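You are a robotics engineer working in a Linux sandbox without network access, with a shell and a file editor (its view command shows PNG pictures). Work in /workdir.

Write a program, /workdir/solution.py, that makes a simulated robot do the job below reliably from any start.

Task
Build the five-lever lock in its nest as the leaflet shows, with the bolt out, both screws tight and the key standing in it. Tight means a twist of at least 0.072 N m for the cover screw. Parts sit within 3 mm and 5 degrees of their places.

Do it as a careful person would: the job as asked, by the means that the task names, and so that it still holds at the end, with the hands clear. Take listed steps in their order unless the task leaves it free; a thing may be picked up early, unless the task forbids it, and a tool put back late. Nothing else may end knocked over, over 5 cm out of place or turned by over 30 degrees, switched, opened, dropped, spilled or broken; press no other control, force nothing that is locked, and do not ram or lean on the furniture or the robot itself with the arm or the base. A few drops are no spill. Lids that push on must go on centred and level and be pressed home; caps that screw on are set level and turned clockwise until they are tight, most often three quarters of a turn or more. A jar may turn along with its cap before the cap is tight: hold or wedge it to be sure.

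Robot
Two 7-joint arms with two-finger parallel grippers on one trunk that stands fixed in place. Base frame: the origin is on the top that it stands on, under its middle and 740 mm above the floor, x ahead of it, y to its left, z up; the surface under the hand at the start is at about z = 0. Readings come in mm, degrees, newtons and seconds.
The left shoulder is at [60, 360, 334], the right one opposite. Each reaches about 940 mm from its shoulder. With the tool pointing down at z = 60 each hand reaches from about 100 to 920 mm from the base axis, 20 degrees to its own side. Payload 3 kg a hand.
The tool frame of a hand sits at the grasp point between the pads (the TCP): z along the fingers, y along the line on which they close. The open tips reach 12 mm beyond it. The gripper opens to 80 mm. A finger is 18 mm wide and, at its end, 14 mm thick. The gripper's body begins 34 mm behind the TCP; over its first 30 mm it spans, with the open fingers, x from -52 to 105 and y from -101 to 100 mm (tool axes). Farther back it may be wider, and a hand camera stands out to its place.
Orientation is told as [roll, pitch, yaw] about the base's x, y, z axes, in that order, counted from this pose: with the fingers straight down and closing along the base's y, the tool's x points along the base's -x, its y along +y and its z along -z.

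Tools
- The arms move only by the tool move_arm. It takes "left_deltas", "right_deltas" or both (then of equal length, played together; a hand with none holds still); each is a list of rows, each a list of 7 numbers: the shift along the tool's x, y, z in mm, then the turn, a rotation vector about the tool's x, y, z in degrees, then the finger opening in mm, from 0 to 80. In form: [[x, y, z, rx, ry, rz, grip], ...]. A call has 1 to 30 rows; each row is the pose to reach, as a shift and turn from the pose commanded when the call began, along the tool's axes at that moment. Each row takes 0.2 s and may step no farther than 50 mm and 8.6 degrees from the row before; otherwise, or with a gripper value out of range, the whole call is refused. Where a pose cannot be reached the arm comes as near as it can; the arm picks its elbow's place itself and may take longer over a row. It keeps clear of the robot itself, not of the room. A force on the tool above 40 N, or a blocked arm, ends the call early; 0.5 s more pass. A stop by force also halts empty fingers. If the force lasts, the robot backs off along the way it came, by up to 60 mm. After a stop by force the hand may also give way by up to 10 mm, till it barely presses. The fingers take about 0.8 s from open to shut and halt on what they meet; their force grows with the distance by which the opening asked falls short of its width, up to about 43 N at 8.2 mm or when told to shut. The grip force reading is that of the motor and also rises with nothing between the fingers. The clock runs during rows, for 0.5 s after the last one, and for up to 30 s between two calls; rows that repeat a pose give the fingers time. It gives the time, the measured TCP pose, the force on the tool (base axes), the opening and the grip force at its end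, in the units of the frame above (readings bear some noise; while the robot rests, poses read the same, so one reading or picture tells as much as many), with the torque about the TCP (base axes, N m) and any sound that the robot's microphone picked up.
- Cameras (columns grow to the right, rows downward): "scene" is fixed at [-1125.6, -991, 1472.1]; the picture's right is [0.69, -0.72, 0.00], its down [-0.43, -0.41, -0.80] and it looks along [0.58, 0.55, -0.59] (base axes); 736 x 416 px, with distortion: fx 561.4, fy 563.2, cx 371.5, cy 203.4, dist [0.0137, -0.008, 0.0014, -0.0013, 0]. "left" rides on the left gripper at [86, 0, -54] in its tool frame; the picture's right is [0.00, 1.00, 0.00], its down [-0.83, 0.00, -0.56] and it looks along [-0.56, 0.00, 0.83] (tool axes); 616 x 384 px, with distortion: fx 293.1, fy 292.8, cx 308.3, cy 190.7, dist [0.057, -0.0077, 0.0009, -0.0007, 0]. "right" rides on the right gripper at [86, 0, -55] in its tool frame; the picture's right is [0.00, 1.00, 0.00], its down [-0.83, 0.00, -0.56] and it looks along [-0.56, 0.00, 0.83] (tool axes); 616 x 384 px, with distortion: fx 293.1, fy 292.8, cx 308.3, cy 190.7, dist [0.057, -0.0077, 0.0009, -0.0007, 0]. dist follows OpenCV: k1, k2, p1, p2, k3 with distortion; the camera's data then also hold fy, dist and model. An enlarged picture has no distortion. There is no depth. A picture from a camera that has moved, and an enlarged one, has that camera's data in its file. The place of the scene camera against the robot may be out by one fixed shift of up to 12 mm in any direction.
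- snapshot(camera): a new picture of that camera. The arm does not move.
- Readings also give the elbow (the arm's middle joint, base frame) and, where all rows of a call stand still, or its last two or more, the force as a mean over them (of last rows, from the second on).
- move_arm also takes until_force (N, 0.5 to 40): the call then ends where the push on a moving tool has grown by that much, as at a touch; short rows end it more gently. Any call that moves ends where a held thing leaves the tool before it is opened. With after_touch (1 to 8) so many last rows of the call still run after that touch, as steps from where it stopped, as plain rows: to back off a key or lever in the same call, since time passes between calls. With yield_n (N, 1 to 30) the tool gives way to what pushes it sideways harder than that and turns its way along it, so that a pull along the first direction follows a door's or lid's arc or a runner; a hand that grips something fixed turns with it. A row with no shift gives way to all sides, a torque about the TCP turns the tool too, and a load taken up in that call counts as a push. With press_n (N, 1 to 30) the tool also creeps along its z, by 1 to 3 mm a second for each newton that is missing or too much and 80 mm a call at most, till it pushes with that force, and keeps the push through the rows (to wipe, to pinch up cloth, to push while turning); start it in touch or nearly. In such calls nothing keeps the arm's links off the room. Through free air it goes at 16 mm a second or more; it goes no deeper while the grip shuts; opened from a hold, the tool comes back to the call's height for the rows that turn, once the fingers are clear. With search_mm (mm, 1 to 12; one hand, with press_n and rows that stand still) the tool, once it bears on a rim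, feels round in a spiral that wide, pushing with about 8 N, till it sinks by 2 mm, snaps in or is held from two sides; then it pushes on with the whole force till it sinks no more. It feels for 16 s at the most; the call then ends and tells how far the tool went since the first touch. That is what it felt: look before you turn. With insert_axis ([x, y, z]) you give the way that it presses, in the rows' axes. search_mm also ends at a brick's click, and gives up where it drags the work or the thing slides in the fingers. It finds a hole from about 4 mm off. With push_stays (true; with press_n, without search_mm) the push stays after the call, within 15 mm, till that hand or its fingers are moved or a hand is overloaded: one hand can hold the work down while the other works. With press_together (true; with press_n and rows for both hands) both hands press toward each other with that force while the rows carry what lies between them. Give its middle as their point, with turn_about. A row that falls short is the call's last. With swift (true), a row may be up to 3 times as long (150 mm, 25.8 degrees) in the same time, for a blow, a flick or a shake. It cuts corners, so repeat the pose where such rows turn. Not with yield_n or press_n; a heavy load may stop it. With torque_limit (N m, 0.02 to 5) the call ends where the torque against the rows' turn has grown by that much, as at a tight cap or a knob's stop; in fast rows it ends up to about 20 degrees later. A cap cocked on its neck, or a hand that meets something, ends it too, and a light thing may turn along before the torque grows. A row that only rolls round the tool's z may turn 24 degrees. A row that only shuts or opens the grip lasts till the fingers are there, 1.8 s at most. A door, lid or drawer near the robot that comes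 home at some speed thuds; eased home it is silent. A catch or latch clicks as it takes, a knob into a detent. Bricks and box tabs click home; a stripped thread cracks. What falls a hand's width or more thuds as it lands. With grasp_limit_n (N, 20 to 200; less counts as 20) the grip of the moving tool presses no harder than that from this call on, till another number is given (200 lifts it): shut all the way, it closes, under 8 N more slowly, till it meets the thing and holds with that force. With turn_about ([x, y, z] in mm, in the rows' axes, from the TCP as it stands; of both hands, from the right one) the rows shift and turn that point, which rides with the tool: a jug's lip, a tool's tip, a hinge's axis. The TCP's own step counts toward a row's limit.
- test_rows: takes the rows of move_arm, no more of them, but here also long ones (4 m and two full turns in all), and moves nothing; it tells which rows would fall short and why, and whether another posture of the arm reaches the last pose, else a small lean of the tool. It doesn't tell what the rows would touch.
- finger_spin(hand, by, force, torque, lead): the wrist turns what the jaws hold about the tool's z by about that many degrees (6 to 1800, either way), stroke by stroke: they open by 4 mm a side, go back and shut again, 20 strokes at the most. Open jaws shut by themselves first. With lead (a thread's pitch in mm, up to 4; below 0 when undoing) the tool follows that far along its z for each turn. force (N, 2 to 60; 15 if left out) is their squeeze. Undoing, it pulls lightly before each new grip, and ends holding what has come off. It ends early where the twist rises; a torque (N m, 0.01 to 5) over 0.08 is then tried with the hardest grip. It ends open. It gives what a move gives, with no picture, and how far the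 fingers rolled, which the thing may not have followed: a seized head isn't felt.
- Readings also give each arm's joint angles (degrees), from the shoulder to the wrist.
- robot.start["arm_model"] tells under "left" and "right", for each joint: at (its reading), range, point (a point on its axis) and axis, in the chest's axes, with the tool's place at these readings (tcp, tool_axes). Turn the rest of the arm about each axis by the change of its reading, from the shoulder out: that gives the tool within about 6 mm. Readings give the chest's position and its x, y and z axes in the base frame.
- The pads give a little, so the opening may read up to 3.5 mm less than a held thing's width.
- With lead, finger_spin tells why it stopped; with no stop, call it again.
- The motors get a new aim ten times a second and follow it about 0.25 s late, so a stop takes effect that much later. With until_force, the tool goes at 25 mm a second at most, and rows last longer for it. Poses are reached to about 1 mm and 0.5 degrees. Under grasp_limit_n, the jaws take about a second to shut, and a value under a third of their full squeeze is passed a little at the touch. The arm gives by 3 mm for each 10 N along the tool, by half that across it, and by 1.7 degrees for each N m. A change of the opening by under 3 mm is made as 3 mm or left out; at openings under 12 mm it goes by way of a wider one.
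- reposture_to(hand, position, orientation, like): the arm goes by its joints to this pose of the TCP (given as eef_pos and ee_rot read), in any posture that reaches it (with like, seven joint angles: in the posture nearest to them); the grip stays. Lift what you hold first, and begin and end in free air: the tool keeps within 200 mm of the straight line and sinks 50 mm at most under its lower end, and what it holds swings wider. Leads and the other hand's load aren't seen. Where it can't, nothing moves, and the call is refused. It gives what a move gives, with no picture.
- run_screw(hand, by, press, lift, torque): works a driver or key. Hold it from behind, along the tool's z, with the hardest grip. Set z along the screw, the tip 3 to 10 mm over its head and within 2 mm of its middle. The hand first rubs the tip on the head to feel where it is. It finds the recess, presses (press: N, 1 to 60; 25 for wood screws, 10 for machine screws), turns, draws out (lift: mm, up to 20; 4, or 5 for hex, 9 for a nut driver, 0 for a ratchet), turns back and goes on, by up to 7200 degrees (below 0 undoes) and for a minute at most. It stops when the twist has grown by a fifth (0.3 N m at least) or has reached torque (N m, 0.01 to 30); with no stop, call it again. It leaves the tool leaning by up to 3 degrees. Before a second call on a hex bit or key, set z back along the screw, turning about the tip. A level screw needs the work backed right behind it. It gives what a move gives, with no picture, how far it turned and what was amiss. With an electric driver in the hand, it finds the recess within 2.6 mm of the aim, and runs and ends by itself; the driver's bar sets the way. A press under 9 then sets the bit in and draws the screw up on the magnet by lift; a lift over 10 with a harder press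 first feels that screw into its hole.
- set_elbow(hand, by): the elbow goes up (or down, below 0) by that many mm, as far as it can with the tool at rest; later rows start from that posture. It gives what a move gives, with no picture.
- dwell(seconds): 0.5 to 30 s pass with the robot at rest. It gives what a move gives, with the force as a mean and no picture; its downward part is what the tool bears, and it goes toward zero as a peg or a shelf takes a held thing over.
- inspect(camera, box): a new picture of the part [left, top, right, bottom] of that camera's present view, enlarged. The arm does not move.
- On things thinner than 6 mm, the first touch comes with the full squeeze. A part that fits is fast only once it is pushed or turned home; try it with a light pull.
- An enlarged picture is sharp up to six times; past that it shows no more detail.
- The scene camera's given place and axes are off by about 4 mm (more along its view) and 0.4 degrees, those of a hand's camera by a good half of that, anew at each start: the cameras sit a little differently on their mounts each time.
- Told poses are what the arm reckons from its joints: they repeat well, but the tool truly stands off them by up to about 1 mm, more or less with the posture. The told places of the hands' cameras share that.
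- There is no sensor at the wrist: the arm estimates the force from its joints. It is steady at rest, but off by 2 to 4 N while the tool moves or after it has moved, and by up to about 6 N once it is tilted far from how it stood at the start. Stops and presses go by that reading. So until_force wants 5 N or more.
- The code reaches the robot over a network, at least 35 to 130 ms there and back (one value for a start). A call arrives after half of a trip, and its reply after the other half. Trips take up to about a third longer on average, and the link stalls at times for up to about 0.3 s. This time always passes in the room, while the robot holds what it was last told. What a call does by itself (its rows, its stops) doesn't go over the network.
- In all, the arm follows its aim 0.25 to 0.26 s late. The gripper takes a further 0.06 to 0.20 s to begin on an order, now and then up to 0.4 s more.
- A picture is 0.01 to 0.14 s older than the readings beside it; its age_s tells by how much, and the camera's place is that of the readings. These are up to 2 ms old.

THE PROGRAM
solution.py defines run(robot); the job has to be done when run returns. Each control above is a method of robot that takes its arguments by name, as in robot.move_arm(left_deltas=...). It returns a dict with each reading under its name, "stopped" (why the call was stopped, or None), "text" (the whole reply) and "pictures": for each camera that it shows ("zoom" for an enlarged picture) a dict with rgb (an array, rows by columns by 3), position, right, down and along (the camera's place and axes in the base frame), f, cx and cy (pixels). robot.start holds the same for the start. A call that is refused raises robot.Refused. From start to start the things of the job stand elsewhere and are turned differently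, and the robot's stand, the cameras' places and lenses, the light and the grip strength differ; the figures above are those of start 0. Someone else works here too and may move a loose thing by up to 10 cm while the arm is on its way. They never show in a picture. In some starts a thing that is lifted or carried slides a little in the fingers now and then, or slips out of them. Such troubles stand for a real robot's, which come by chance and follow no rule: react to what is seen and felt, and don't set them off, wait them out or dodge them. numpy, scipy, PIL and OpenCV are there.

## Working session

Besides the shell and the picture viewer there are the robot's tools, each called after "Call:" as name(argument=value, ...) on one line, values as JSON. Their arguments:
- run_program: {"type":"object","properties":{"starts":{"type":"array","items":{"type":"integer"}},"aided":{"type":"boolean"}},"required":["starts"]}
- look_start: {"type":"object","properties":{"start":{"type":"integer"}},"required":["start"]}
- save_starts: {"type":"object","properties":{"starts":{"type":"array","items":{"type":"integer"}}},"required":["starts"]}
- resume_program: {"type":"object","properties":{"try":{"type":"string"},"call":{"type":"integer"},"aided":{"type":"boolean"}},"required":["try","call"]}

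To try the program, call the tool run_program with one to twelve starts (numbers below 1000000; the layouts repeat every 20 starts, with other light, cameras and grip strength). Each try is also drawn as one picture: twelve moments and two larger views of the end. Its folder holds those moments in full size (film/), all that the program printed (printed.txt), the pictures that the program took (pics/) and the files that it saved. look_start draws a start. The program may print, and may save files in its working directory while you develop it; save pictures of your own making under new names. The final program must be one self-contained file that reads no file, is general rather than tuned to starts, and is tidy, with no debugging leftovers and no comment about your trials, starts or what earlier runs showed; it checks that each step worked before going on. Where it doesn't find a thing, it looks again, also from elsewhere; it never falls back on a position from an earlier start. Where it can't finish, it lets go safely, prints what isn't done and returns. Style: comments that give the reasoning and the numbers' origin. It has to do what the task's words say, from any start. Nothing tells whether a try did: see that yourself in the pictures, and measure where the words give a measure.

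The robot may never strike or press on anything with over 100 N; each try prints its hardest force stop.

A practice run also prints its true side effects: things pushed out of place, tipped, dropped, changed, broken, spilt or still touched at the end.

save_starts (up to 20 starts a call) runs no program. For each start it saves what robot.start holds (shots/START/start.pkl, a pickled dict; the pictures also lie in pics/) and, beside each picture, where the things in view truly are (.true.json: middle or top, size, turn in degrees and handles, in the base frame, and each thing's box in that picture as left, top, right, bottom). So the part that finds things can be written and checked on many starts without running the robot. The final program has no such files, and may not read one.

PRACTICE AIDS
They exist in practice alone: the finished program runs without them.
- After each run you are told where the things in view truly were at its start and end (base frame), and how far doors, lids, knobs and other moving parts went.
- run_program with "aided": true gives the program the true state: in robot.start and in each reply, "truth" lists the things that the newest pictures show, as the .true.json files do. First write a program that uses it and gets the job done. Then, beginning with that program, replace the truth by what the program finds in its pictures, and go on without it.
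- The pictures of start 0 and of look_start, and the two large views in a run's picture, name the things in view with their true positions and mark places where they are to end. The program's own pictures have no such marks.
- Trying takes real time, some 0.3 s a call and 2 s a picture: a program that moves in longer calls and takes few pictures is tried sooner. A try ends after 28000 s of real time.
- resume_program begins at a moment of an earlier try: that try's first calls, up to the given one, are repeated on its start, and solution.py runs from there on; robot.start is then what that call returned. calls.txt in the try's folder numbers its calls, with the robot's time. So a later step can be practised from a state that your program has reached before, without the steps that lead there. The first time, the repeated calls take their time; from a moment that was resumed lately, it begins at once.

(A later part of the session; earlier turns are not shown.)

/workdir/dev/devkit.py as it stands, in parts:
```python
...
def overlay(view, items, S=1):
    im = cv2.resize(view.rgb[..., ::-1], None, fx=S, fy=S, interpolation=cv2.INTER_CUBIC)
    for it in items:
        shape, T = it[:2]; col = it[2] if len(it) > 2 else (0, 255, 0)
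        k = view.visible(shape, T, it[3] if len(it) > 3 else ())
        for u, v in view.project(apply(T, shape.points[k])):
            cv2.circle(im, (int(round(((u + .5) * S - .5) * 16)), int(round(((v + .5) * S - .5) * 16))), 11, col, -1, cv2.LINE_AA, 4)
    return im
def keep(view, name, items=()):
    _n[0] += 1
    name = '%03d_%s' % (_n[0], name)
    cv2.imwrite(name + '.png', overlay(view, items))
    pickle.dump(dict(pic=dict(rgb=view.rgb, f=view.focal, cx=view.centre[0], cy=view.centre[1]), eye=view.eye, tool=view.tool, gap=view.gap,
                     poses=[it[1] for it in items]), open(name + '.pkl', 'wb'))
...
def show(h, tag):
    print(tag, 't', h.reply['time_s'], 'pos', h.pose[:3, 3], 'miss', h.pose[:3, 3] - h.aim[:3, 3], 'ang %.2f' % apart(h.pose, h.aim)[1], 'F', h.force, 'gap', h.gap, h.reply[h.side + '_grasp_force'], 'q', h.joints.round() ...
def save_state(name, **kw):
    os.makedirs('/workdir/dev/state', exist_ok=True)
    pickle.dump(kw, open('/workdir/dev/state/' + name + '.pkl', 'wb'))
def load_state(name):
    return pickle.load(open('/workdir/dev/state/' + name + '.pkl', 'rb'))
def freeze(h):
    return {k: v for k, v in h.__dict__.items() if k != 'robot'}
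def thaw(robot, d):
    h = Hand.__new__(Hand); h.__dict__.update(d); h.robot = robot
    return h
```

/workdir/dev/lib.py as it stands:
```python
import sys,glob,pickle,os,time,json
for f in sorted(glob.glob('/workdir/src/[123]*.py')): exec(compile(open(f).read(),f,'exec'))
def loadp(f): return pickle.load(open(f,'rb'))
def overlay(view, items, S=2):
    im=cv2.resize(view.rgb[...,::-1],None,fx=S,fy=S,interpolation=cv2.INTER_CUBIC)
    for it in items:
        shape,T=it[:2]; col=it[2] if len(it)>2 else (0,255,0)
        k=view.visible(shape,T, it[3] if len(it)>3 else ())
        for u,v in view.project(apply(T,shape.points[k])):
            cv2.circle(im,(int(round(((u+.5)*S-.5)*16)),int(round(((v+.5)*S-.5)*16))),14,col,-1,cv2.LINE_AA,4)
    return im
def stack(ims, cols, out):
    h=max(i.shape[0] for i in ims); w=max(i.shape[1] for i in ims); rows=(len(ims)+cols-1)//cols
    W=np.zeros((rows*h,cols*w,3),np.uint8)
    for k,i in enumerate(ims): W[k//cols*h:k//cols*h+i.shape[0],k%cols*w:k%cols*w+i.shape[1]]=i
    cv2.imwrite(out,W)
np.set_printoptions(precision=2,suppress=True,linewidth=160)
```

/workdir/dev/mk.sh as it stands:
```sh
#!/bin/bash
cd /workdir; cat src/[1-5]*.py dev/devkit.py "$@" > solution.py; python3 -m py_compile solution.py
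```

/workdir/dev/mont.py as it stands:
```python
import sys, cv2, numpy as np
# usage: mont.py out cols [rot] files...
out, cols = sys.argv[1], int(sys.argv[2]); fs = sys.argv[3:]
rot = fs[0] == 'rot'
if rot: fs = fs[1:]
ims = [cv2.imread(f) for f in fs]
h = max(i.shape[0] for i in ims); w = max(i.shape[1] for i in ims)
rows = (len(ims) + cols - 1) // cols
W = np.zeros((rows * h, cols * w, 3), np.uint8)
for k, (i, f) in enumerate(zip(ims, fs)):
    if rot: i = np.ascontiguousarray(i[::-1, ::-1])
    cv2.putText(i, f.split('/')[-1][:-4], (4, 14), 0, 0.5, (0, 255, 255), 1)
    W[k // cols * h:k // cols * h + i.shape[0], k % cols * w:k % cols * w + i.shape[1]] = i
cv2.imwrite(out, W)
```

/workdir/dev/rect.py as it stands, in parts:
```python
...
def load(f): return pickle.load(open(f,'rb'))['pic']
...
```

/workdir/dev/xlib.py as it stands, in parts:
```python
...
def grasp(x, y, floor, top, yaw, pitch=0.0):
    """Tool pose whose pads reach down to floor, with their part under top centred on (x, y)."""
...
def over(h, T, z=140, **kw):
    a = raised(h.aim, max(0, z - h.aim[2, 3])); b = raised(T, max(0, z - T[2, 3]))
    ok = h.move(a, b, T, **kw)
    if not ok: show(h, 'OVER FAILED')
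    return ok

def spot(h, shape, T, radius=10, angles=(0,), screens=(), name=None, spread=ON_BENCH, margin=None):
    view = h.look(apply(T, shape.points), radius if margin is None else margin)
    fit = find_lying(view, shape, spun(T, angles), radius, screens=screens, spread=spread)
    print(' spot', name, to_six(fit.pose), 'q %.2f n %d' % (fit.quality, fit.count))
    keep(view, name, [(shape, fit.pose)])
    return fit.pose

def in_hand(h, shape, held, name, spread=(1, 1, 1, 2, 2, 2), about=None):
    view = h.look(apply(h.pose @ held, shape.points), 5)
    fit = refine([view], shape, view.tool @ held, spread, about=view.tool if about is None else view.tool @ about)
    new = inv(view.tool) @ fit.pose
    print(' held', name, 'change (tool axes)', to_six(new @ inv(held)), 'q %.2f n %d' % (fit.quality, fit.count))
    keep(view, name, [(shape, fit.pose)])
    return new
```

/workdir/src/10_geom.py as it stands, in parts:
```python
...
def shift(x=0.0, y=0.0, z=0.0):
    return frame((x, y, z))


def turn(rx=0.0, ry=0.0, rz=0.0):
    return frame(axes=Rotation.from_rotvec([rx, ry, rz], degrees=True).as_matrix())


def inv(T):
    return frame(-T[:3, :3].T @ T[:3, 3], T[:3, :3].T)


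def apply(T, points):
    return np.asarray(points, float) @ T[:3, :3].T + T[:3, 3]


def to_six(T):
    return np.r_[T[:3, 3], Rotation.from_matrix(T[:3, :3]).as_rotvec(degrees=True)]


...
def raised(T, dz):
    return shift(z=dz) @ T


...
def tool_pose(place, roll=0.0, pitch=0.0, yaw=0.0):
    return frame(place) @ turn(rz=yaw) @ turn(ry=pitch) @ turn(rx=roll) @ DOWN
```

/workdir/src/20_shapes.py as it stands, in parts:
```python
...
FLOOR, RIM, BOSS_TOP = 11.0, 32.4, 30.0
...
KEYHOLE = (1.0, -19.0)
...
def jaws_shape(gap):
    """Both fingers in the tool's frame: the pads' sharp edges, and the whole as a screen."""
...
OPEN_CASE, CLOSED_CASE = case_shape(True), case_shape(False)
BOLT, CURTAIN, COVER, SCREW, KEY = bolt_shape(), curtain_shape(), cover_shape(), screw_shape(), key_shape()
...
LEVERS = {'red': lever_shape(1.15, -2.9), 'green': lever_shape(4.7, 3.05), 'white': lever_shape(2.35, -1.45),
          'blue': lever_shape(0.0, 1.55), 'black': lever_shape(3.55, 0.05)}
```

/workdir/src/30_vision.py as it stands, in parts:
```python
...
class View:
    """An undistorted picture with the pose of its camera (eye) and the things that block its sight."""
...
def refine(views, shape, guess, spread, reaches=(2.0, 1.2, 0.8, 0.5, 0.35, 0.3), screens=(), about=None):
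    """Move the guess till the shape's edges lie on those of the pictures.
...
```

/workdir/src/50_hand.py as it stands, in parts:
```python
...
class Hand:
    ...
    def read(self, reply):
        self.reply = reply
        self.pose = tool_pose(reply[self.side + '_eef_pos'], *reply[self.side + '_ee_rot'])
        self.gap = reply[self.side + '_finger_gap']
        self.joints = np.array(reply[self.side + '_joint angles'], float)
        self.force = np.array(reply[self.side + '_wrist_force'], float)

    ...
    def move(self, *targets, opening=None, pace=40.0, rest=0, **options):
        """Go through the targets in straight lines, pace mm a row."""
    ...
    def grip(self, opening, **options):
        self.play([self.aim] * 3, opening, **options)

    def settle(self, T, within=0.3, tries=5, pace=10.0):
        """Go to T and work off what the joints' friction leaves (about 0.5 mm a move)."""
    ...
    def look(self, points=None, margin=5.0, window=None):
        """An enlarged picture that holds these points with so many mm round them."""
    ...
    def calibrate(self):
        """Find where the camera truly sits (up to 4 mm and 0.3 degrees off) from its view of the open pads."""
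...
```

Call:
resume_program(try="034_start3", call=27)

```text
start 3: the program ran to its end; ended at 125 s after 92 calls; force stops 0; side effects: none; picture: runs/035_start3/film.png
truly, at the start (base frame, mm): deadbolt middle [382.0, -194.0, 9.0], turned -128.0 degrees; red-dot lever middle [310.0, 298.0, 13.0], turned 2.0 degrees; green-dot lever middle [310.0, 468.0, 13.0], turned -3.0 degrees; white-dot lever middle [310.0, 241.0, 13.0], turned 1.0 degrees; blue-dot lever middle [310.0, 413.0, 13.0], turned -1.0 degrees; black-dot lever middle [310.0, 354.0, 13.0], turned 3.0 degrees; keyhole curtain middle [323.0, -31.0, 9.0], turned -118.0 degrees; lock cover middle [172.0, -69.0, 7.0], turned -131.0 degrees; lever key middle [266.0, -273.0, 41.0], turned -90.0 degrees; cover screw middle [205.0, 99.0, 4.0], turned -148.0 degrees; cover screw middle [292.0, -64.0, 4.0], turned 162.0 degrees; leaflet middle [536.0, 337.0, 133.0], turned -87.0 degrees; yellow screwdriver middle [577.0, -5.0, 15.0], turned -90.0 degrees; stock carton middle [650.0, -340.0, 45.0], turned -95.0 degrees; lock case middle [303.0, 98.0, 20.0], turned -90.0 degrees
truly, at the end (base frame, mm): deadbolt middle [315.0, 111.0, 20.0], turned -90.0 degrees; red-dot lever middle [320.0, 87.0, 15.0], turned -87.0 degrees; green-dot lever middle [319.0, 87.0, 17.0], turned -89.0 degrees; white-dot lever middle [321.0, 87.0, 20.0], turned -89.0 degrees; blue-dot lever middle [324.0, 248.0, 13.0], turned -51.0 degrees; black-dot lever middle [320.0, 87.0, 22.0], turned -88.0 degrees; keyhole curtain middle [323.0, -31.0, 9.0], turned -118.0 degrees; lock cover middle [172.0, -69.0, 7.0], turned -131.0 degrees; lever key middle [266.0, -273.0, 41.0], turned -90.0 degrees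; cover screw middle [205.0, 99.0, 4.0], turned -148.0 degrees; cover screw middle [292.0, -64.0, 4.0], turned 162.0 degrees; leaflet middle [536.0, 337.0, 133.0], turned -87.0 degrees; stock carton middle [650.0, -340.0, 45.0], turned -95.0 degrees; yellow screwdriver middle [577.0, -5.0, 15.0], turned -90.0 degrees; lock case middle [303.0, 98.0, 20.0], turned -90.0 degrees
-0.62  0.41] ang 0.12 F [-1.7 -0.6 -1. ] gap 22.9 28.7 q [ -2   9  -8 171  -8  20  -3] None ["left joints allow a turn about the tool's z of: [220.0, -170.0]"]
 held lifted change (tool axes) [-0.77 -0.03 -0.23  0.28  0.62 -0.27] q 0.94 n 225
OVER FAILED t 97.7 pos [303.1 210.   59.9] miss [0. 0. 0.] ang 0.00 F [-0.6  1.1  0.6] gap 0.0 23.3 q [ 20   5  13 163 -19  32  -9] stopped in row 9 (left hand): the held thing left the tool; the commanded pose is now the measured one ["left joints allow a turn about the tool's z of: [200.0, -130.0]", 'stopped in row 9 (left hand): the held thing left the tool; the commanded pose is now the measured one']
 held above change (tool axes) [-0.12 -0.21 -0.18  0.13 -0.28  0.5 ] q 0.20 n 41
case change [-0.37 -0.44 -0.21  0.05  0.03  0.04] 0.8725777
ready t 101.2 rel [ 0.27 -0.27 12.09  0.1  -0.17 -0.05] F [ 0.4  1.5 -1. ] gap 0.0 None
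touch t 102.7 rel [-0.2   0.55  7.19  0.1  -0.17 -0.05] F [-1.8  0.  -0.4] gap 0.0 stopped in row 4 (left hand): the force on the tool changed by as much as was asked; the commanded pose now lies on the row's line, as far along as the tool got
 held down change (tool axes) [ 0.01  0.27  0.12 -0.25  0.37 -0.44] q 0.13 n 42
open t 104.1 pos [314.3 114.7  40.2] miss [0. 0. 0.] ang 0.10 F [-1.9  0.2 -0.3] gap 4.0 0.0 q [ 28  16  16 151 -35  33 -11] None ["left joints allow a turn about the tool's z of: [220.0, -140.0]"]
== blue in case [33.82 12.59 19.34 -0.01  0.84  1.43] 0.69919544
 spot black [331.42 350.65  12.81   0.12   0.27   3.04] q 0.94 n 443
grip t 112.2 pos [283.1 347.9  27. ] miss [ 0.03 -0.15  1.58] ang 0.32 F [-0.1  0.3  0.5] gap 22.9 29.0 q [  3   8   0 171   6  20   0] None ["left joints allow a turn about the tool's z of: [230.0, -160.0]"]
 held lifted change (tool axes) [-0.69 -0.21 -0.24 -0.65  0.57  0.09] q 0.94 n 224
 held above change (tool axes) [ 0.47 -0.17 -0.03  0.09 -0.33 -0.28] q 0.93 n 226
case change [ 0.52  0.4   0.06 -0.06  0.   -0.06] 0.8058272
ready t 117.8 rel [ 0.25 -0.2  10.08  0.12 -0.14  0.06] F [ 0.7 -0.7  0.1] gap 22.9 None
touch t 119.0 rel [-0.05 -0.45  2.25 -0.07  0.36  0.03] F [0.3 1.7 0.7] gap 22.9 None
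 held down change (tool axes) [ 0.06  0.04  0.01  0.04 -0.1   0.07] q 0.94 n 224
open t 120.5 pos [313.8 113.4  39. ] miss [-0.45 -0.05  0.06] ang 0.37 F [ 0.2 -0.8 -0.3] gap 26.8 0.0 q [ 27  16  17 151 -34  34 -13] None ["left joints allow a turn about the tool's z of: [210.0, -140.0]"]
== black in case [33.65 12.25 21.03  0.51  0.41  1.8 ] 0.8637006
```

```bash
cd /workdir; grep -E "^==|^touch|^ready|spot|held" runs/035_start3/printed.txt | cut -c1-150 | head -24; ls runs/035_start3/*.png | head -40 | tr '\n' ' '; python3 dev/mont.py /tmp/a.png 2 runs/035_start3/00[1456]*.png runs/035_start3/029*.png runs/035_start3/030*.png
```

```text
 spot red [331.64 293.55  12.82   0.14   0.26   2.05] q 0.95 n 441
 held lifted change (tool axes) [-0.55 -0.35 -0.09 -0.81  0.69 -0.02] q 0.94 n 215
 held above change (tool axes) [ 0.25  0.12  0.2   0.25 -0.65  0.21] q 0.93 n 214
ready t 44.8 rel [ 0.57 -0.16 17.28  0.1   0.05 -0.04] F [-0.8 -1.1 -1.2] gap 22.9 None
touch t 46.3 rel [ 0.39  0.26  2.58  0.1   0.05 -0.04] F [ 0.5 -0.8 -1.1] gap 22.9 None
 held down change (tool axes) [ 0.25 -0.22 -0.28 -0.09  0.36 -0.38] q 0.89 n 214
== red in case [34.11 12.55 14.03  0.66  0.39  2.82] 0.85333097
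 spot green [331.33 461.69  12.83   0.19   0.28  -2.93] q 0.95 n 445
 held lifted change (tool axes) [-0.44  0.03  1.03  1.   -2.46 -0.58] q 0.77 n 209
 held above change (tool axes) [-0.8  -0.03 -0.91 -0.44  2.32 -0.1 ] q 0.93 n 209
ready t 65.2 rel [ 0.17 -0.19 15.21 -0.33  0.16  0.15] F [ 0.4  1.1 -1.1] gap 22.9 None
touch t 66.8 rel [-0.18  0.13  2.8  -0.33  0.06  0.25] F [ 0.2 -0.3 -1.5] gap 22.9 None
 held down change (tool axes) [ 0.27 -0.15 -0.33 -0.08  0.43 -0.22] q 0.90 n 211
== green in case [33.21 12.17 16.24  0.81  0.62  1.62] 0.8288395
 spot white [331.26 236.18  12.58   0.1    0.27   1.07] q 0.94 n 442
 held lifted change (tool axes) [-0.34 -0.12  0.72 -0.34 -2.41  0.24] q 0.70 n 210
 held above change (tool axes) [-0.66 -0.21 -1.05 -0.38  2.48 -0.41] q 0.93 n 213
ready t 82.8 rel [ 0.27  0.03 13.26 -0.07  0.12  0.09] F [-1.  -0.2 -0.4] gap 23.0 None
touch t 84.2 rel [0.3  0.25 2.56 0.03 0.12 0.05] F [-0.7  0.6 -1.4] gap 23.0 None
 held down change (tool axes) [ 0.21 -0.01 -0.3  -0.06  0.47 -0.01] q 0.92 n 213
== white in case [33.56 12.41 18.66  0.61  0.67  1.37] 0.8392196
 spot blue [331.38 405.8   12.58   0.19   0.24  -0.97] q 0.95 n 437
 held lifted change (tool axes) [-0.77 -0.03 -0.23  0.28  0.62 -0.27] q 0.94 n 225
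OVER FAILED t 97.7 pos [303.1 210.   59.9] miss [0. 0. 0.] ang 0.00 F [-0.6  1.1  0.6] gap 0.0 23.3 q [ 20   5  13 163 -19  32  -9] stopped in row 9 (
runs/035_start3/001_red.png runs/035_start3/002_lifted.png runs/035_start3/003_above.png runs/035_start3/004_case.png runs/035_start3/005_down.png runs/035_start3/006_placed.png runs/035_start3/007_green.png runs/035_start3/008_lifted.png runs/035_start3/009_above.png runs/035_start3/010_case.png runs/035_start3/011_down.png runs/035_start3/012_placed.png runs/035_start3/013_white.png runs/035_start3/014_lifted.png runs/035_start3/015_above.png runs/035_start3/016_case.png runs/035_start3/017_down.png runs/035_start3/018_placed.png runs/035_start3/019_blue.png runs/035_start3/020_lifted.png runs/035_start3/021_above.png runs/035_start3/022_case.png runs/035_start3/023_down.png runs/035_start3/024_placed.png runs/035_start3/025_black.png runs/035_start3/026_lifted.png runs/035_start3/027_above.png runs/035_start3/028_case.png runs/035_start3/029_down.png runs/035_start3/030_placed.png runs/035_start3/film.png 
```

View /tmp/a.png

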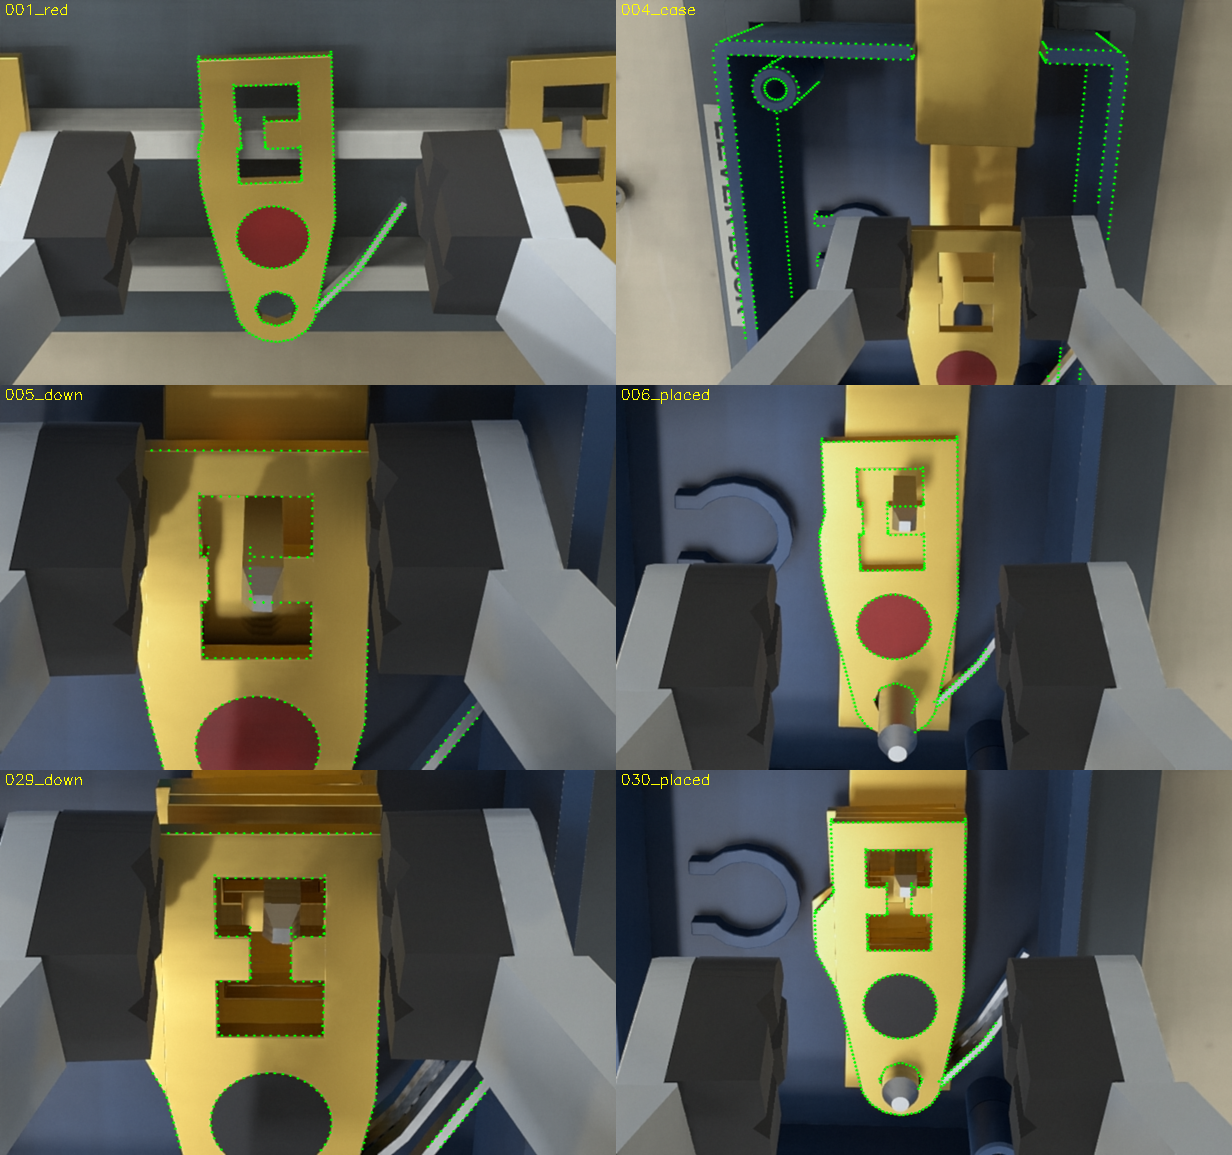

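```bash
cd /workdir; tail -1 runs/035_start3/calls.txt; cat > dev/e12.py <<'EOF'

def rel(h, goal, held, tag):
    print(tag, 't', h.reply['time_s'], 'rel', to_six(inv(goal) @ h.pose @ held), 'F', h.force, 'gap', h.gap, str(h.reply['stopped'])[:40])
def recase(R, case, scr, shape=OPEN_CASE):
    view = R.look(apply(case, shape.points), 5)
    f = refine([view], shape, case, (1, 1, .5, .2, .2, .5), screens=scr); keep(view, 'case', [(shape, f.pose, (0, 255, 0), scr)])
    print('case change', to_six(inv(case) @ f.pose), f.quality); return f.pose
def run(robot):
    st = load_state('levers3'); R = thaw(robot, st['R']); L = thaw(robot, st['L']); case = st['case']
    inside = [(BOLT, case @ st['inside'][0]), (LEVERS['black'], case @ st['inside'][-1])]
    T = shift(324, -30, 0) @ turn(rz=-118)
    G = grasp(0, 0, 6.5, 18.5, 90)
    over(R, raised(T @ G, 30), z=80, opening=35)
    T = spot(R, CURTAIN, T, 10, (-6, -3, 0, 3, 6), name='curtain')
    R.settle(T @ G, within=0.5); R.grip(0); show(R, 'grip')
    held = inv(R.pose) @ T
    R.move(raised(R.aim, 35), pace=15)
    held = in_hand(R, CURTAIN, held, 'lifted', about=held)
    goal = case @ shift(*KEYHOLE, FLOOR)
    over(R, raised(goal @ inv(held), 26), z=70)
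    held = in_hand(R, CURTAIN, held, 'above', about=held)
    case = recase(R, case, inside + [(CURTAIN, R.pose @ held)]); goal = case @ shift(*KEYHOLE, FLOOR)
    R.settle(raised(goal @ inv(held), 5), within=0.35); rel(R, goal, held, 'ready')
    keep(R.look([goal[:3, 3]], 25), 'ready', [(CURTAIN, R.pose @ held), (OPEN_CASE, case)])
    R.move(raised(R.aim, -7), pace=1.5, until_force=6); rel(R, goal, held, 'touch')
    held = in_hand(R, CURTAIN, held, 'down', about=held)
    R.grip(R.gap + 5); R.move(raised(R.aim, 45), pace=15)
    view = R.look(apply(goal, CURTAIN.points), 12)
    f = refine([view], CURTAIN, goal, (1, 1, 1, 1, 1, 2), screens=[(OPEN_CASE, case)]); keep(view, 'placed', [(CURTAIN, f.pose, (0, 255, 0), [(OPEN_CASE, case)])])
    print('== curtain in case', to_six(inv(case) @ f.pose), f.quality)
    cover = shift(172, -69, 0) @ turn(rz=-131)
    G = grasp(1, -23, 3.6, 14.3, 90)
    over(R, raised(cover @ G, 25), opening=40, z=90)
    cover = spot(R, COVER, cover, 10, (-3, 0, 3), name='cover')
    R.settle(cover @ G, within=0.6); R.grip(0)
    held = inv(R.pose) @ cover
    R.move(raised(R.aim, 40), pace=15)
    held = in_hand(R, COVER, held, 'lifted')
    goal = case @ shift(z=BOSS_TOP)
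    over(R, raised(goal @ inv(held), 25), z=80)
    held = in_hand(R, COVER, held, 'above')
    case = recase(R, case, [(COVER, R.pose @ held)], CLOSED_CASE); goal = case @ shift(z=BOSS_TOP)
    R.settle(raised(goal @ inv(held), 5), within=0.4); rel(R, goal, held, 'ready')
    R.move(raised(R.aim, -7), pace=1.5, until_force=6); rel(R, goal, held, 'touch')
    R.grip(35); R.move(raised(R.aim, 40))
    view = R.look(apply(goal, COVER.points), 8)
    f = refine([view], COVER, goal, (1, 1, 1, 1, 1, 1), screens=[(CLOSED_CASE, case)]); keep(view, 'placed', [(COVER, f.pose, (0, 255, 0), [(CLOSED_CASE, case)])])
    print('== cover in case', to_six(inv(case) @ f.pose), f.quality); cover = f.pose
    T = shift(270, -273, 3) @ turn(rz=-90)
    G = grasp(0, 0, 56, 76, 90)
    over(R, raised(T @ G @ turn(rz=40), 35), opening=40, z=130)
    T = spot(R, KEY, T, 10, (-3, 0, 3), name='key')
    R.move(raised(T @ G, 30)); T = spot(R, KEY, T, 3, (0,), name='key')
    R.settle(T @ G, within=0.4); R.grip(0); show(R, 'grip')
    held = inv(R.pose) @ T
    R.move(raised(R.aim, 50), pace=10); show(R, 'up')
    held = in_hand(R, KEY, held, 'lifted')
    keep(R.look([apply(R.pose @ held, (0, -4, 8))], 15), 'bit', [(KEY, R.pose @ held)])
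    save_state('key3', R=freeze(R), L=freeze(L), case=case, cover=cover, held=held)
    L.move(tool_pose((370, -20, 120), pitch=-15, yaw=-90))
    keep(L.look([apply(R.pose @ held, (0, -4, 12))], 15), 'bitL', [(KEY, R.pose @ held)])
    L.move(tool_pose((350, 400, 330)))
EOF
sed -i 's/L.move(tool_pose((370, -20, 120), pitch=-15, yaw=-90))/L.move(tool_pose((350, 150, 250), pitch=0, yaw=-45), tool_pose((300, -80, 150), pitch=-15, yaw=-90))/' dev/e12.py
dev/mk.sh dev/xlib.py dev/e12.py
```

```text
119 125.3 s move_arm
```

Call:
resume_program(try="035_start3", call=119)

```text
start 3: the program ran to its end; ended at 181 s after 48 calls; force stops 1, the hardest at 43 N; side effects: none; picture: runs/036_start3/film.png
truly, at the start (base frame, mm): deadbolt middle [382.0, -194.0, 9.0], turned -128.0 degrees; red-dot lever middle [310.0, 298.0, 13.0], turned 2.0 degrees; green-dot lever middle [310.0, 468.0, 13.0], turned -3.0 degrees; white-dot lever middle [310.0, 241.0, 13.0], turned 1.0 degrees; blue-dot lever middle [310.0, 413.0, 13.0], turned -1.0 degrees; black-dot lever middle [310.0, 354.0, 13.0], turned 3.0 degrees; keyhole curtain middle [323.0, -31.0, 9.0], turned -118.0 degrees; lock cover middle [172.0, -69.0, 7.0], turned -131.0 degrees; lever key middle [266.0, -273.0, 41.0], turned -90.0 degrees; cover screw middle [205.0, 99.0, 4.0], turned -148.0 degrees; cover screw middle [292.0, -64.0, 4.0], turned 162.0 degrees; leaflet middle [536.0, 337.0, 133.0], turned -87.0 degrees; yellow screwdriver middle [577.0, -5.0, 15.0], turned -90.0 degrees; stock carton middle [650.0, -340.0, 45.0], turned -95.0 degrees; lock case middle [303.0, 98.0, 20.0], turned -90.0 degrees
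truly, at the end (base frame, mm): deadbolt middle [315.0, 112.0, 20.0], turned -91.0 degrees; red-dot lever middle [320.0, 87.0, 15.0], turned -87.0 degrees; green-dot lever middle [320.0, 87.0, 17.0], turned -90.0 degrees; white-dot lever middle [321.0, 87.0, 19.0], turned -91.0 degrees; blue-dot lever middle [292.0, 55.0, 30.0], turned -108.0 degrees; black-dot lever middle [310.0, 354.0, 13.0], turned 3.0 degrees; lock cover middle [303.0, 99.0, 39.0], turned -90.0 degrees; lever key middle [266.0, -273.0, 41.0], turned -90.0 degrees; cover screw middle [205.0, 99.0, 4.0], turned -148.0 degrees; cover screw middle [292.0, -64.0, 4.0], turned 162.0 degrees; leaflet middle [536.0, 337.0, 133.0], turned -87.0 degrees; lock case middle [303.0, 98.0, 20.0], turned -90.0 degrees; yellow screwdriver middle [577.0, -5.0, 15.0], turned -90.0 degrees; stock carton middle [650.0, -340.0, 45.0], turned -95.0 degrees; brass padlock middle [303.0, -618.0, 9.0], turned -82.0 degrees
 -0.23 -0.28] ang 0.41 F [ 0.3  0.5 -0.2] gap 14.0 29.2 q [ 34  24  11 148 -28  10 100] None ["right joints allow a turn about the tool's z of: [90.0, -340.0]", 'stops so far: 1, the hardest at 43 N']
 held lifted change (tool axes) [-0.3  -0.22 -0.09  0.05  0.18  0.24] q 0.96 n 382
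 held above change (tool axes) [ 0.04  0.01 -0.02  0.19 -0.16 -0.15] q 0.93 n 381
case change [ 0.93 -0.19 -0.5   0.17 -0.18 -0.17] 0.7878909
ready t 141.0 rel [-0.27 -0.13  5.33 -0.02 -0.13  0.05] F [-1.2  0.6  1.6] gap 13.9 None
touch t 142.5 rel [ 0.4   0.07  3.13 -0.02 -0.03  0.05] F [-0.7  1.8  1.8] gap 14.0 stopped in row 4 (right hand): the force
 held down change (tool axes) [ 0.49  0.02 -0.21  0.05 -0.31 -0.06] q 0.61 n 382
== curtain in case [  0.85 -18.89  11.17   0.36  -0.08   1.94] 0.8684545
 spot cover [ 171.57  -69.13    0.23   -0.09   -0.09 -131.44] q 0.94 n 652
 held lifted change (tool axes) [-0.19 -0.03 -0.22  0.04  0.1  -0.21] q 0.94 n 572
 held above change (tool axes) [ 0.02  0.01 -0.    0.01 -0.01  0.01] q 0.88 n 572
case change [-0.2   0.32 -0.01  0.    0.   -0.06] 0.8705621
ready t 156.1 rel [-0.03  0.18  4.72 -0.18 -0.11  0.16] F [-1.5  1.  -0.6] gap 16.7 None
touch t 157.7 rel [-0.43 -0.23  2.61 -0.18 -0.61  0.26] F [-1.5  0.4  1.1] gap 16.7 stopped in row 5 (right hand): the force
== cover in case [-0.14 -0.16 31.58  0.56 -2.09 -0.68] 0.6375011
OVER FAILED t 164.8 pos [ 271.4 -205.1  126.8] miss [0. 0. 0.] ang 0.00 F [-0.1 -0.5  0. ] gap 39.8 0.1 q [-20 -70  84 174  83  71  19] None ['right hand out of reach, approached as far as the arm can: row 11 (row 11: joint 4 at its end (1 is at the shoulder); short by 32.0 mm and 3.0 degrees)', "right joints allow a turn about the tool's z of: [100.0, -220.0]", 'stops so far: 1, the hardest at 43 N']
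 spot key [ 263.33 -274.59    3.32   -0.05    0.11  -86.99] q 0.27 n 396
 spot key [ 264.93 -272.18    3.52    0.62   -0.07  -87.69] q 0.55 n 387
grip t 172.1 pos [ 275.2 -220.6  111.4] miss [0.1 0.  0. ] ang 0.50 F [-2.   1.7  1.9] gap 0.0 22.8 q [-24 -81  91 174  90  81  12] None ["right joints allow a turn about the tool's z of: [100.0, -220.0]", 'stops so far: 1, the hardest at 43 N']
up t 173.8 pos [ 275.  -220.   161.4] miss [-0.1  0.6  0. ] ang 0.38 F [-1.7  0.6 -1.5] gap 0.0 22.4 q [-23 -88  80 173  79  90  12] None ["right joints allow a turn about the tool's z of: [100.0, -220.0]", 'stops so far: 1, the hardest at 43 N']
 held lifted change (tool axes) [ 0.07  0.09  0.26  0.15 -0.19 -0.01] q 0.22 n 415
```

```bash
cd /workdir; df -h . | tail -1; du -sh runs; export OPENBLAS_NUM_THREADS=1; cat > /tmp/w.py <<'EOF'
exec(open('dev/lib.py').read())
for s in range(20):
    st=loadp(f'shots/{s}/start.pkl')
    print(s, st['left_eef_pos'], st['left_ee_rot'], st['right_eef_pos'], st['right_ee_rot'], st['left_finger_gap'], st['chest position'], st['pictures']['left']['rgb'].shape, round(st['pictures']['left']['f']), round(st['pictures']['right']['f']))
print(json.dumps(st['arm_model']['right'])[:1500])
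EOF
python3 /tmp/w.py
```

```text
/dev/vda        252G  2.0G   80G   3% /
540M	runs
0 [512.6, 370.0, 355.3] [0.0, 0.0, 0.0] [551.9, -94.5, 269.9] [0.0, 0.0, 0.0] 80.0 [0.1, 0.1, 333.8] (384, 616, 3) 293 293
1 [565.3, 362.8, 248.8] [0.0, 0.0, 0.0] [592.7, -117.6, 316.0] [0.0, 0.0, 0.0] 79.9 [0.2, 0.0, 334.0] (384, 616, 3) 293 293
2 [555.5, 221.8, 284.9] [0.0, 0.0, 0.1] [439.7, -269.7, 261.0] [0.0, -0.1, 0.2] 80.0 [0.1, -0.0, 333.9] (384, 616, 3) 293 293
3 [477.5, 291.6, 282.1] [0.0, 0.1, 0.0] [604.9, -73.1, 278.1] [0.0, 0.0, 0.0] 79.9 [-0.1, -0.1, 334.0] (384, 616, 3) 293 293
4 [605.6, 263.3, 296.4] [0.0, 0.0, 0.0] [468.8, -209.0, 343.2] [0.0, 0.0, 0.0] 80.0 [-0.2, -0.1, 334.0] (384, 616, 3) 293 293
5 [515.5, 217.6, 262.2] [0.0, -0.1, -0.1] [537.4, -175.5, 259.9] [0.0, 0.0, 0.0] 80.0 [-0.1, -0.0, 333.9] (384, 616, 3) 293 293
6 [530.3, 346.9, 328.8] [0.2, -0.1, 0.1] [623.8, -73.7, 296.6] [0.0, 0.0, 0.0] 79.9 [0.1, 0.1, 333.8] (384, 616, 3) 293 293
7 [533.4, 318.1, 345.2] [0.0, 0.1, 0.1] [646.9, -105.9, 251.4] [0.1, 0.0, -0.1] 79.9 [0.1, 0.2, 334.0] (384, 616, 3) 293 293
8 [496.2, 476.7, 304.8] [0.0, 0.0, 0.0] [562.9, -118.3, 279.7] [0.0, 0.0, 0.0] 79.9 [-0.1, 0.1, 333.9] (384, 616, 3) 293 293
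9 [545.8, 392.0, 248.6] [0.1, 0.0, -0.1] [557.8, -47.6, 350.0] [0.0, 0.0, 0.0] 80.0 [-0.1, 0.0, 334.1] (384, 616, 3) 293 293
10 [622.3, 295.3, 313.1] [0.0, 0.0, 0.1] [509.1, -233.9, 259.1] [0.0, 0.0, -0.1] 80.0 [-0.1, -0.1, 334.0] (384, 616, 3) 293 293
11 [509.1, 228.7, 284.2] [0.0, 0.0, 0.0] [636.4, -234.4, 309.8] [-0.1, 0.0, 0.0] 80.0 [-0.0, 0.1, 334.1] (384, 616, 3) 293 293
12 [589.8, 350.1, 284.8] [0.0, 0.0, 0.0] [538.2, -151.6, 261.4] [0.0, 0.0, 0.0] 80.0 [0.0, 0.0, 333.9] (384, 616, 3) 293 293
13 [469.1, 487.3, 354.7] [0.0, 0.0, 0.0] [639.0, -21.2, 255.2] [0.0, 0.0, 0.1] 80.0 [0.0, -0.2, 334.1] (384, 616, 3) 293 293
14 [610.1, 141.5, 276.2] [0.1, 0.1, -0.1] [586.2, -359.6, 348.5] [0.0, 0.0, 0.0] 79.9 [0.0, -0.1, 334.0] (384, 616, 3) 293 293
15 [476.3, 473.7, 280.1] [0.0, 0.0, 0.0] [643.8, 1.8, 354.6] [0.0, 0.0, 0.0] 79.9 [0.2, -0.0, 333.8] (384, 616, 3) 293 293
16 [488.2, 225.9, 339.3] [0.0, 0.0, 0.1] [534.5, -305.0, 320.6] [0.0, 0.0, 0.0] 80.1 [0.1, 0.0, 334.0] (384, 616, 3) 293 293
17 [677.0, 152.1, 278.6] [0.0, 0.0, 0.0] [533.5, -389.3, 333.6] [0.0, 0.0, 0.1] 80.0 [-0.1, -0.1, 334.0] (384, 616, 3) 293 293
18 [513.7, 352.0, 249.2] [0.0, 0.0, 0.0] [547.5, -66.0, 337.7] [0.0, 0.0, 0.0] 80.1 [0.1, -0.1, 333.9] (384, 616, 3) 293 293
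19 [580.9, 215.4, 304.7] [0.0, 0.0, 0.0] [515.4, -205.4, 250.2] [-0.1, 0.0, 0.1] 79.9 [0.0, -0.1, 333.9] (384, 616, 3) 293 293
{"at": [-18.12, -6.35, 36.7, 137.59, 5.06, 47.61, 14.92], "range": [[-164.0, 164.0], [-99.0, 99.0], [-164.0, 164.0], [6.0, 174.0], [-164.0, 164.0], [-33.0, 179.0], [-209.0, 119.0]], "point": [[60.0, -360.0, 0.0], [60.0, -360.0, 0.0], [26.8, -349.1, 314.1], [104.6, -322.7, 321.4], [430.3, -228.1, 123.3], [430.3, -228.1, 123.3], [515.3, -205.4, 16.4]], "axis": [[0.0, 0.0, 1.0], [0.3109, 0.9504, 0.0], [-0.1052, 0.0344, 0.9939], [-0.3152, 0.9467, -0.0661], [0.7138, 0.1906, -0.6739], [-0.2588, 0.9659, -0.001], [0.0006, -0.0009, -1.0]], "slides": [false, false, false, false, false, false, false], "tcp": [515.4, -205.5, -83.6], "tool_axes": [[-1.0, -0.0014, -0.0006], [-0.0014, 1.0, -0.0009], [0.0006, -0.0009, -1.0]]}
```

```bash
cd /workdir; python3 - <<'EOF'
s=open('dev/devkit.py').read()
s=s.replace("""    cv2.imwrite(name + '.png', overlay(view, items))
    pickle.dump(dict(pic=dict(rgb=view.rgb,""","""    cv2.imwrite(name + '.jpg', overlay(view, items), [1, 92])
    pickle.dump(dict(pic=dict(png=cv2.imencode('.png', view.rgb)[1],""")
open('dev/devkit.py','w').write(s)
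s=open('dev/lib.py').read()
s+='''
def loadv(f):
    d=loadp(f); p=d['pic']
    if 'png' in p: p['rgb']=cv2.imdecode(p['png'],1)
    v=View(p,d['eye'],[(jaws_shape(d['gap']),d['tool'])]); v.tool,v.gap,v.poses=d['tool'],d['gap'],d['poses']
    return v
def truth_of(s):
    out={}
    for f in sorted(glob.glob(f'/workdir/shots/{s%20}/pics/*.true.json')):
        tr=json.load(open(f)); tr=tr if isinstance(tr,list) else tr.get('things',tr)
        for t in tr: out[(t['name'],tuple(t['centre']))]=t
    return list(out.values())
'''
open('dev/lib.py','w').write(s)
EOF
cat > dev/e13.py <<'EOF'

def run(robot):
    R = Hand(robot, 'right'); L = Hand(robot, 'left')
    for h, y in ((L, 300), (R, -300)):
        h.calibrate()
        h.move(raised(h.aim, 400 - h.aim[2, 3]), tool_pose((400, y, 400)))
        keep(h.look(window=((0, 0), (616, 384))), h.side + '_ahead')
    for h, y in ((R, -220), (L, 230)):
        h.move(tool_pose((380, y, 340), pitch=34))
        keep(h.look(window=((0, 0), (616, 384))), h.side + '_down')
        for u in (20, 288):
            for v in (0, 150):
                keep(h.look(window=((u, v), (u + 308, v + 192))), h.side + '_tile')
        h.move(tool_pose((400, 400 * np.sign(y), 400)))
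EOF
dev/mk.sh dev/xlib.py dev/e13.py
```

```text
(no output)
```

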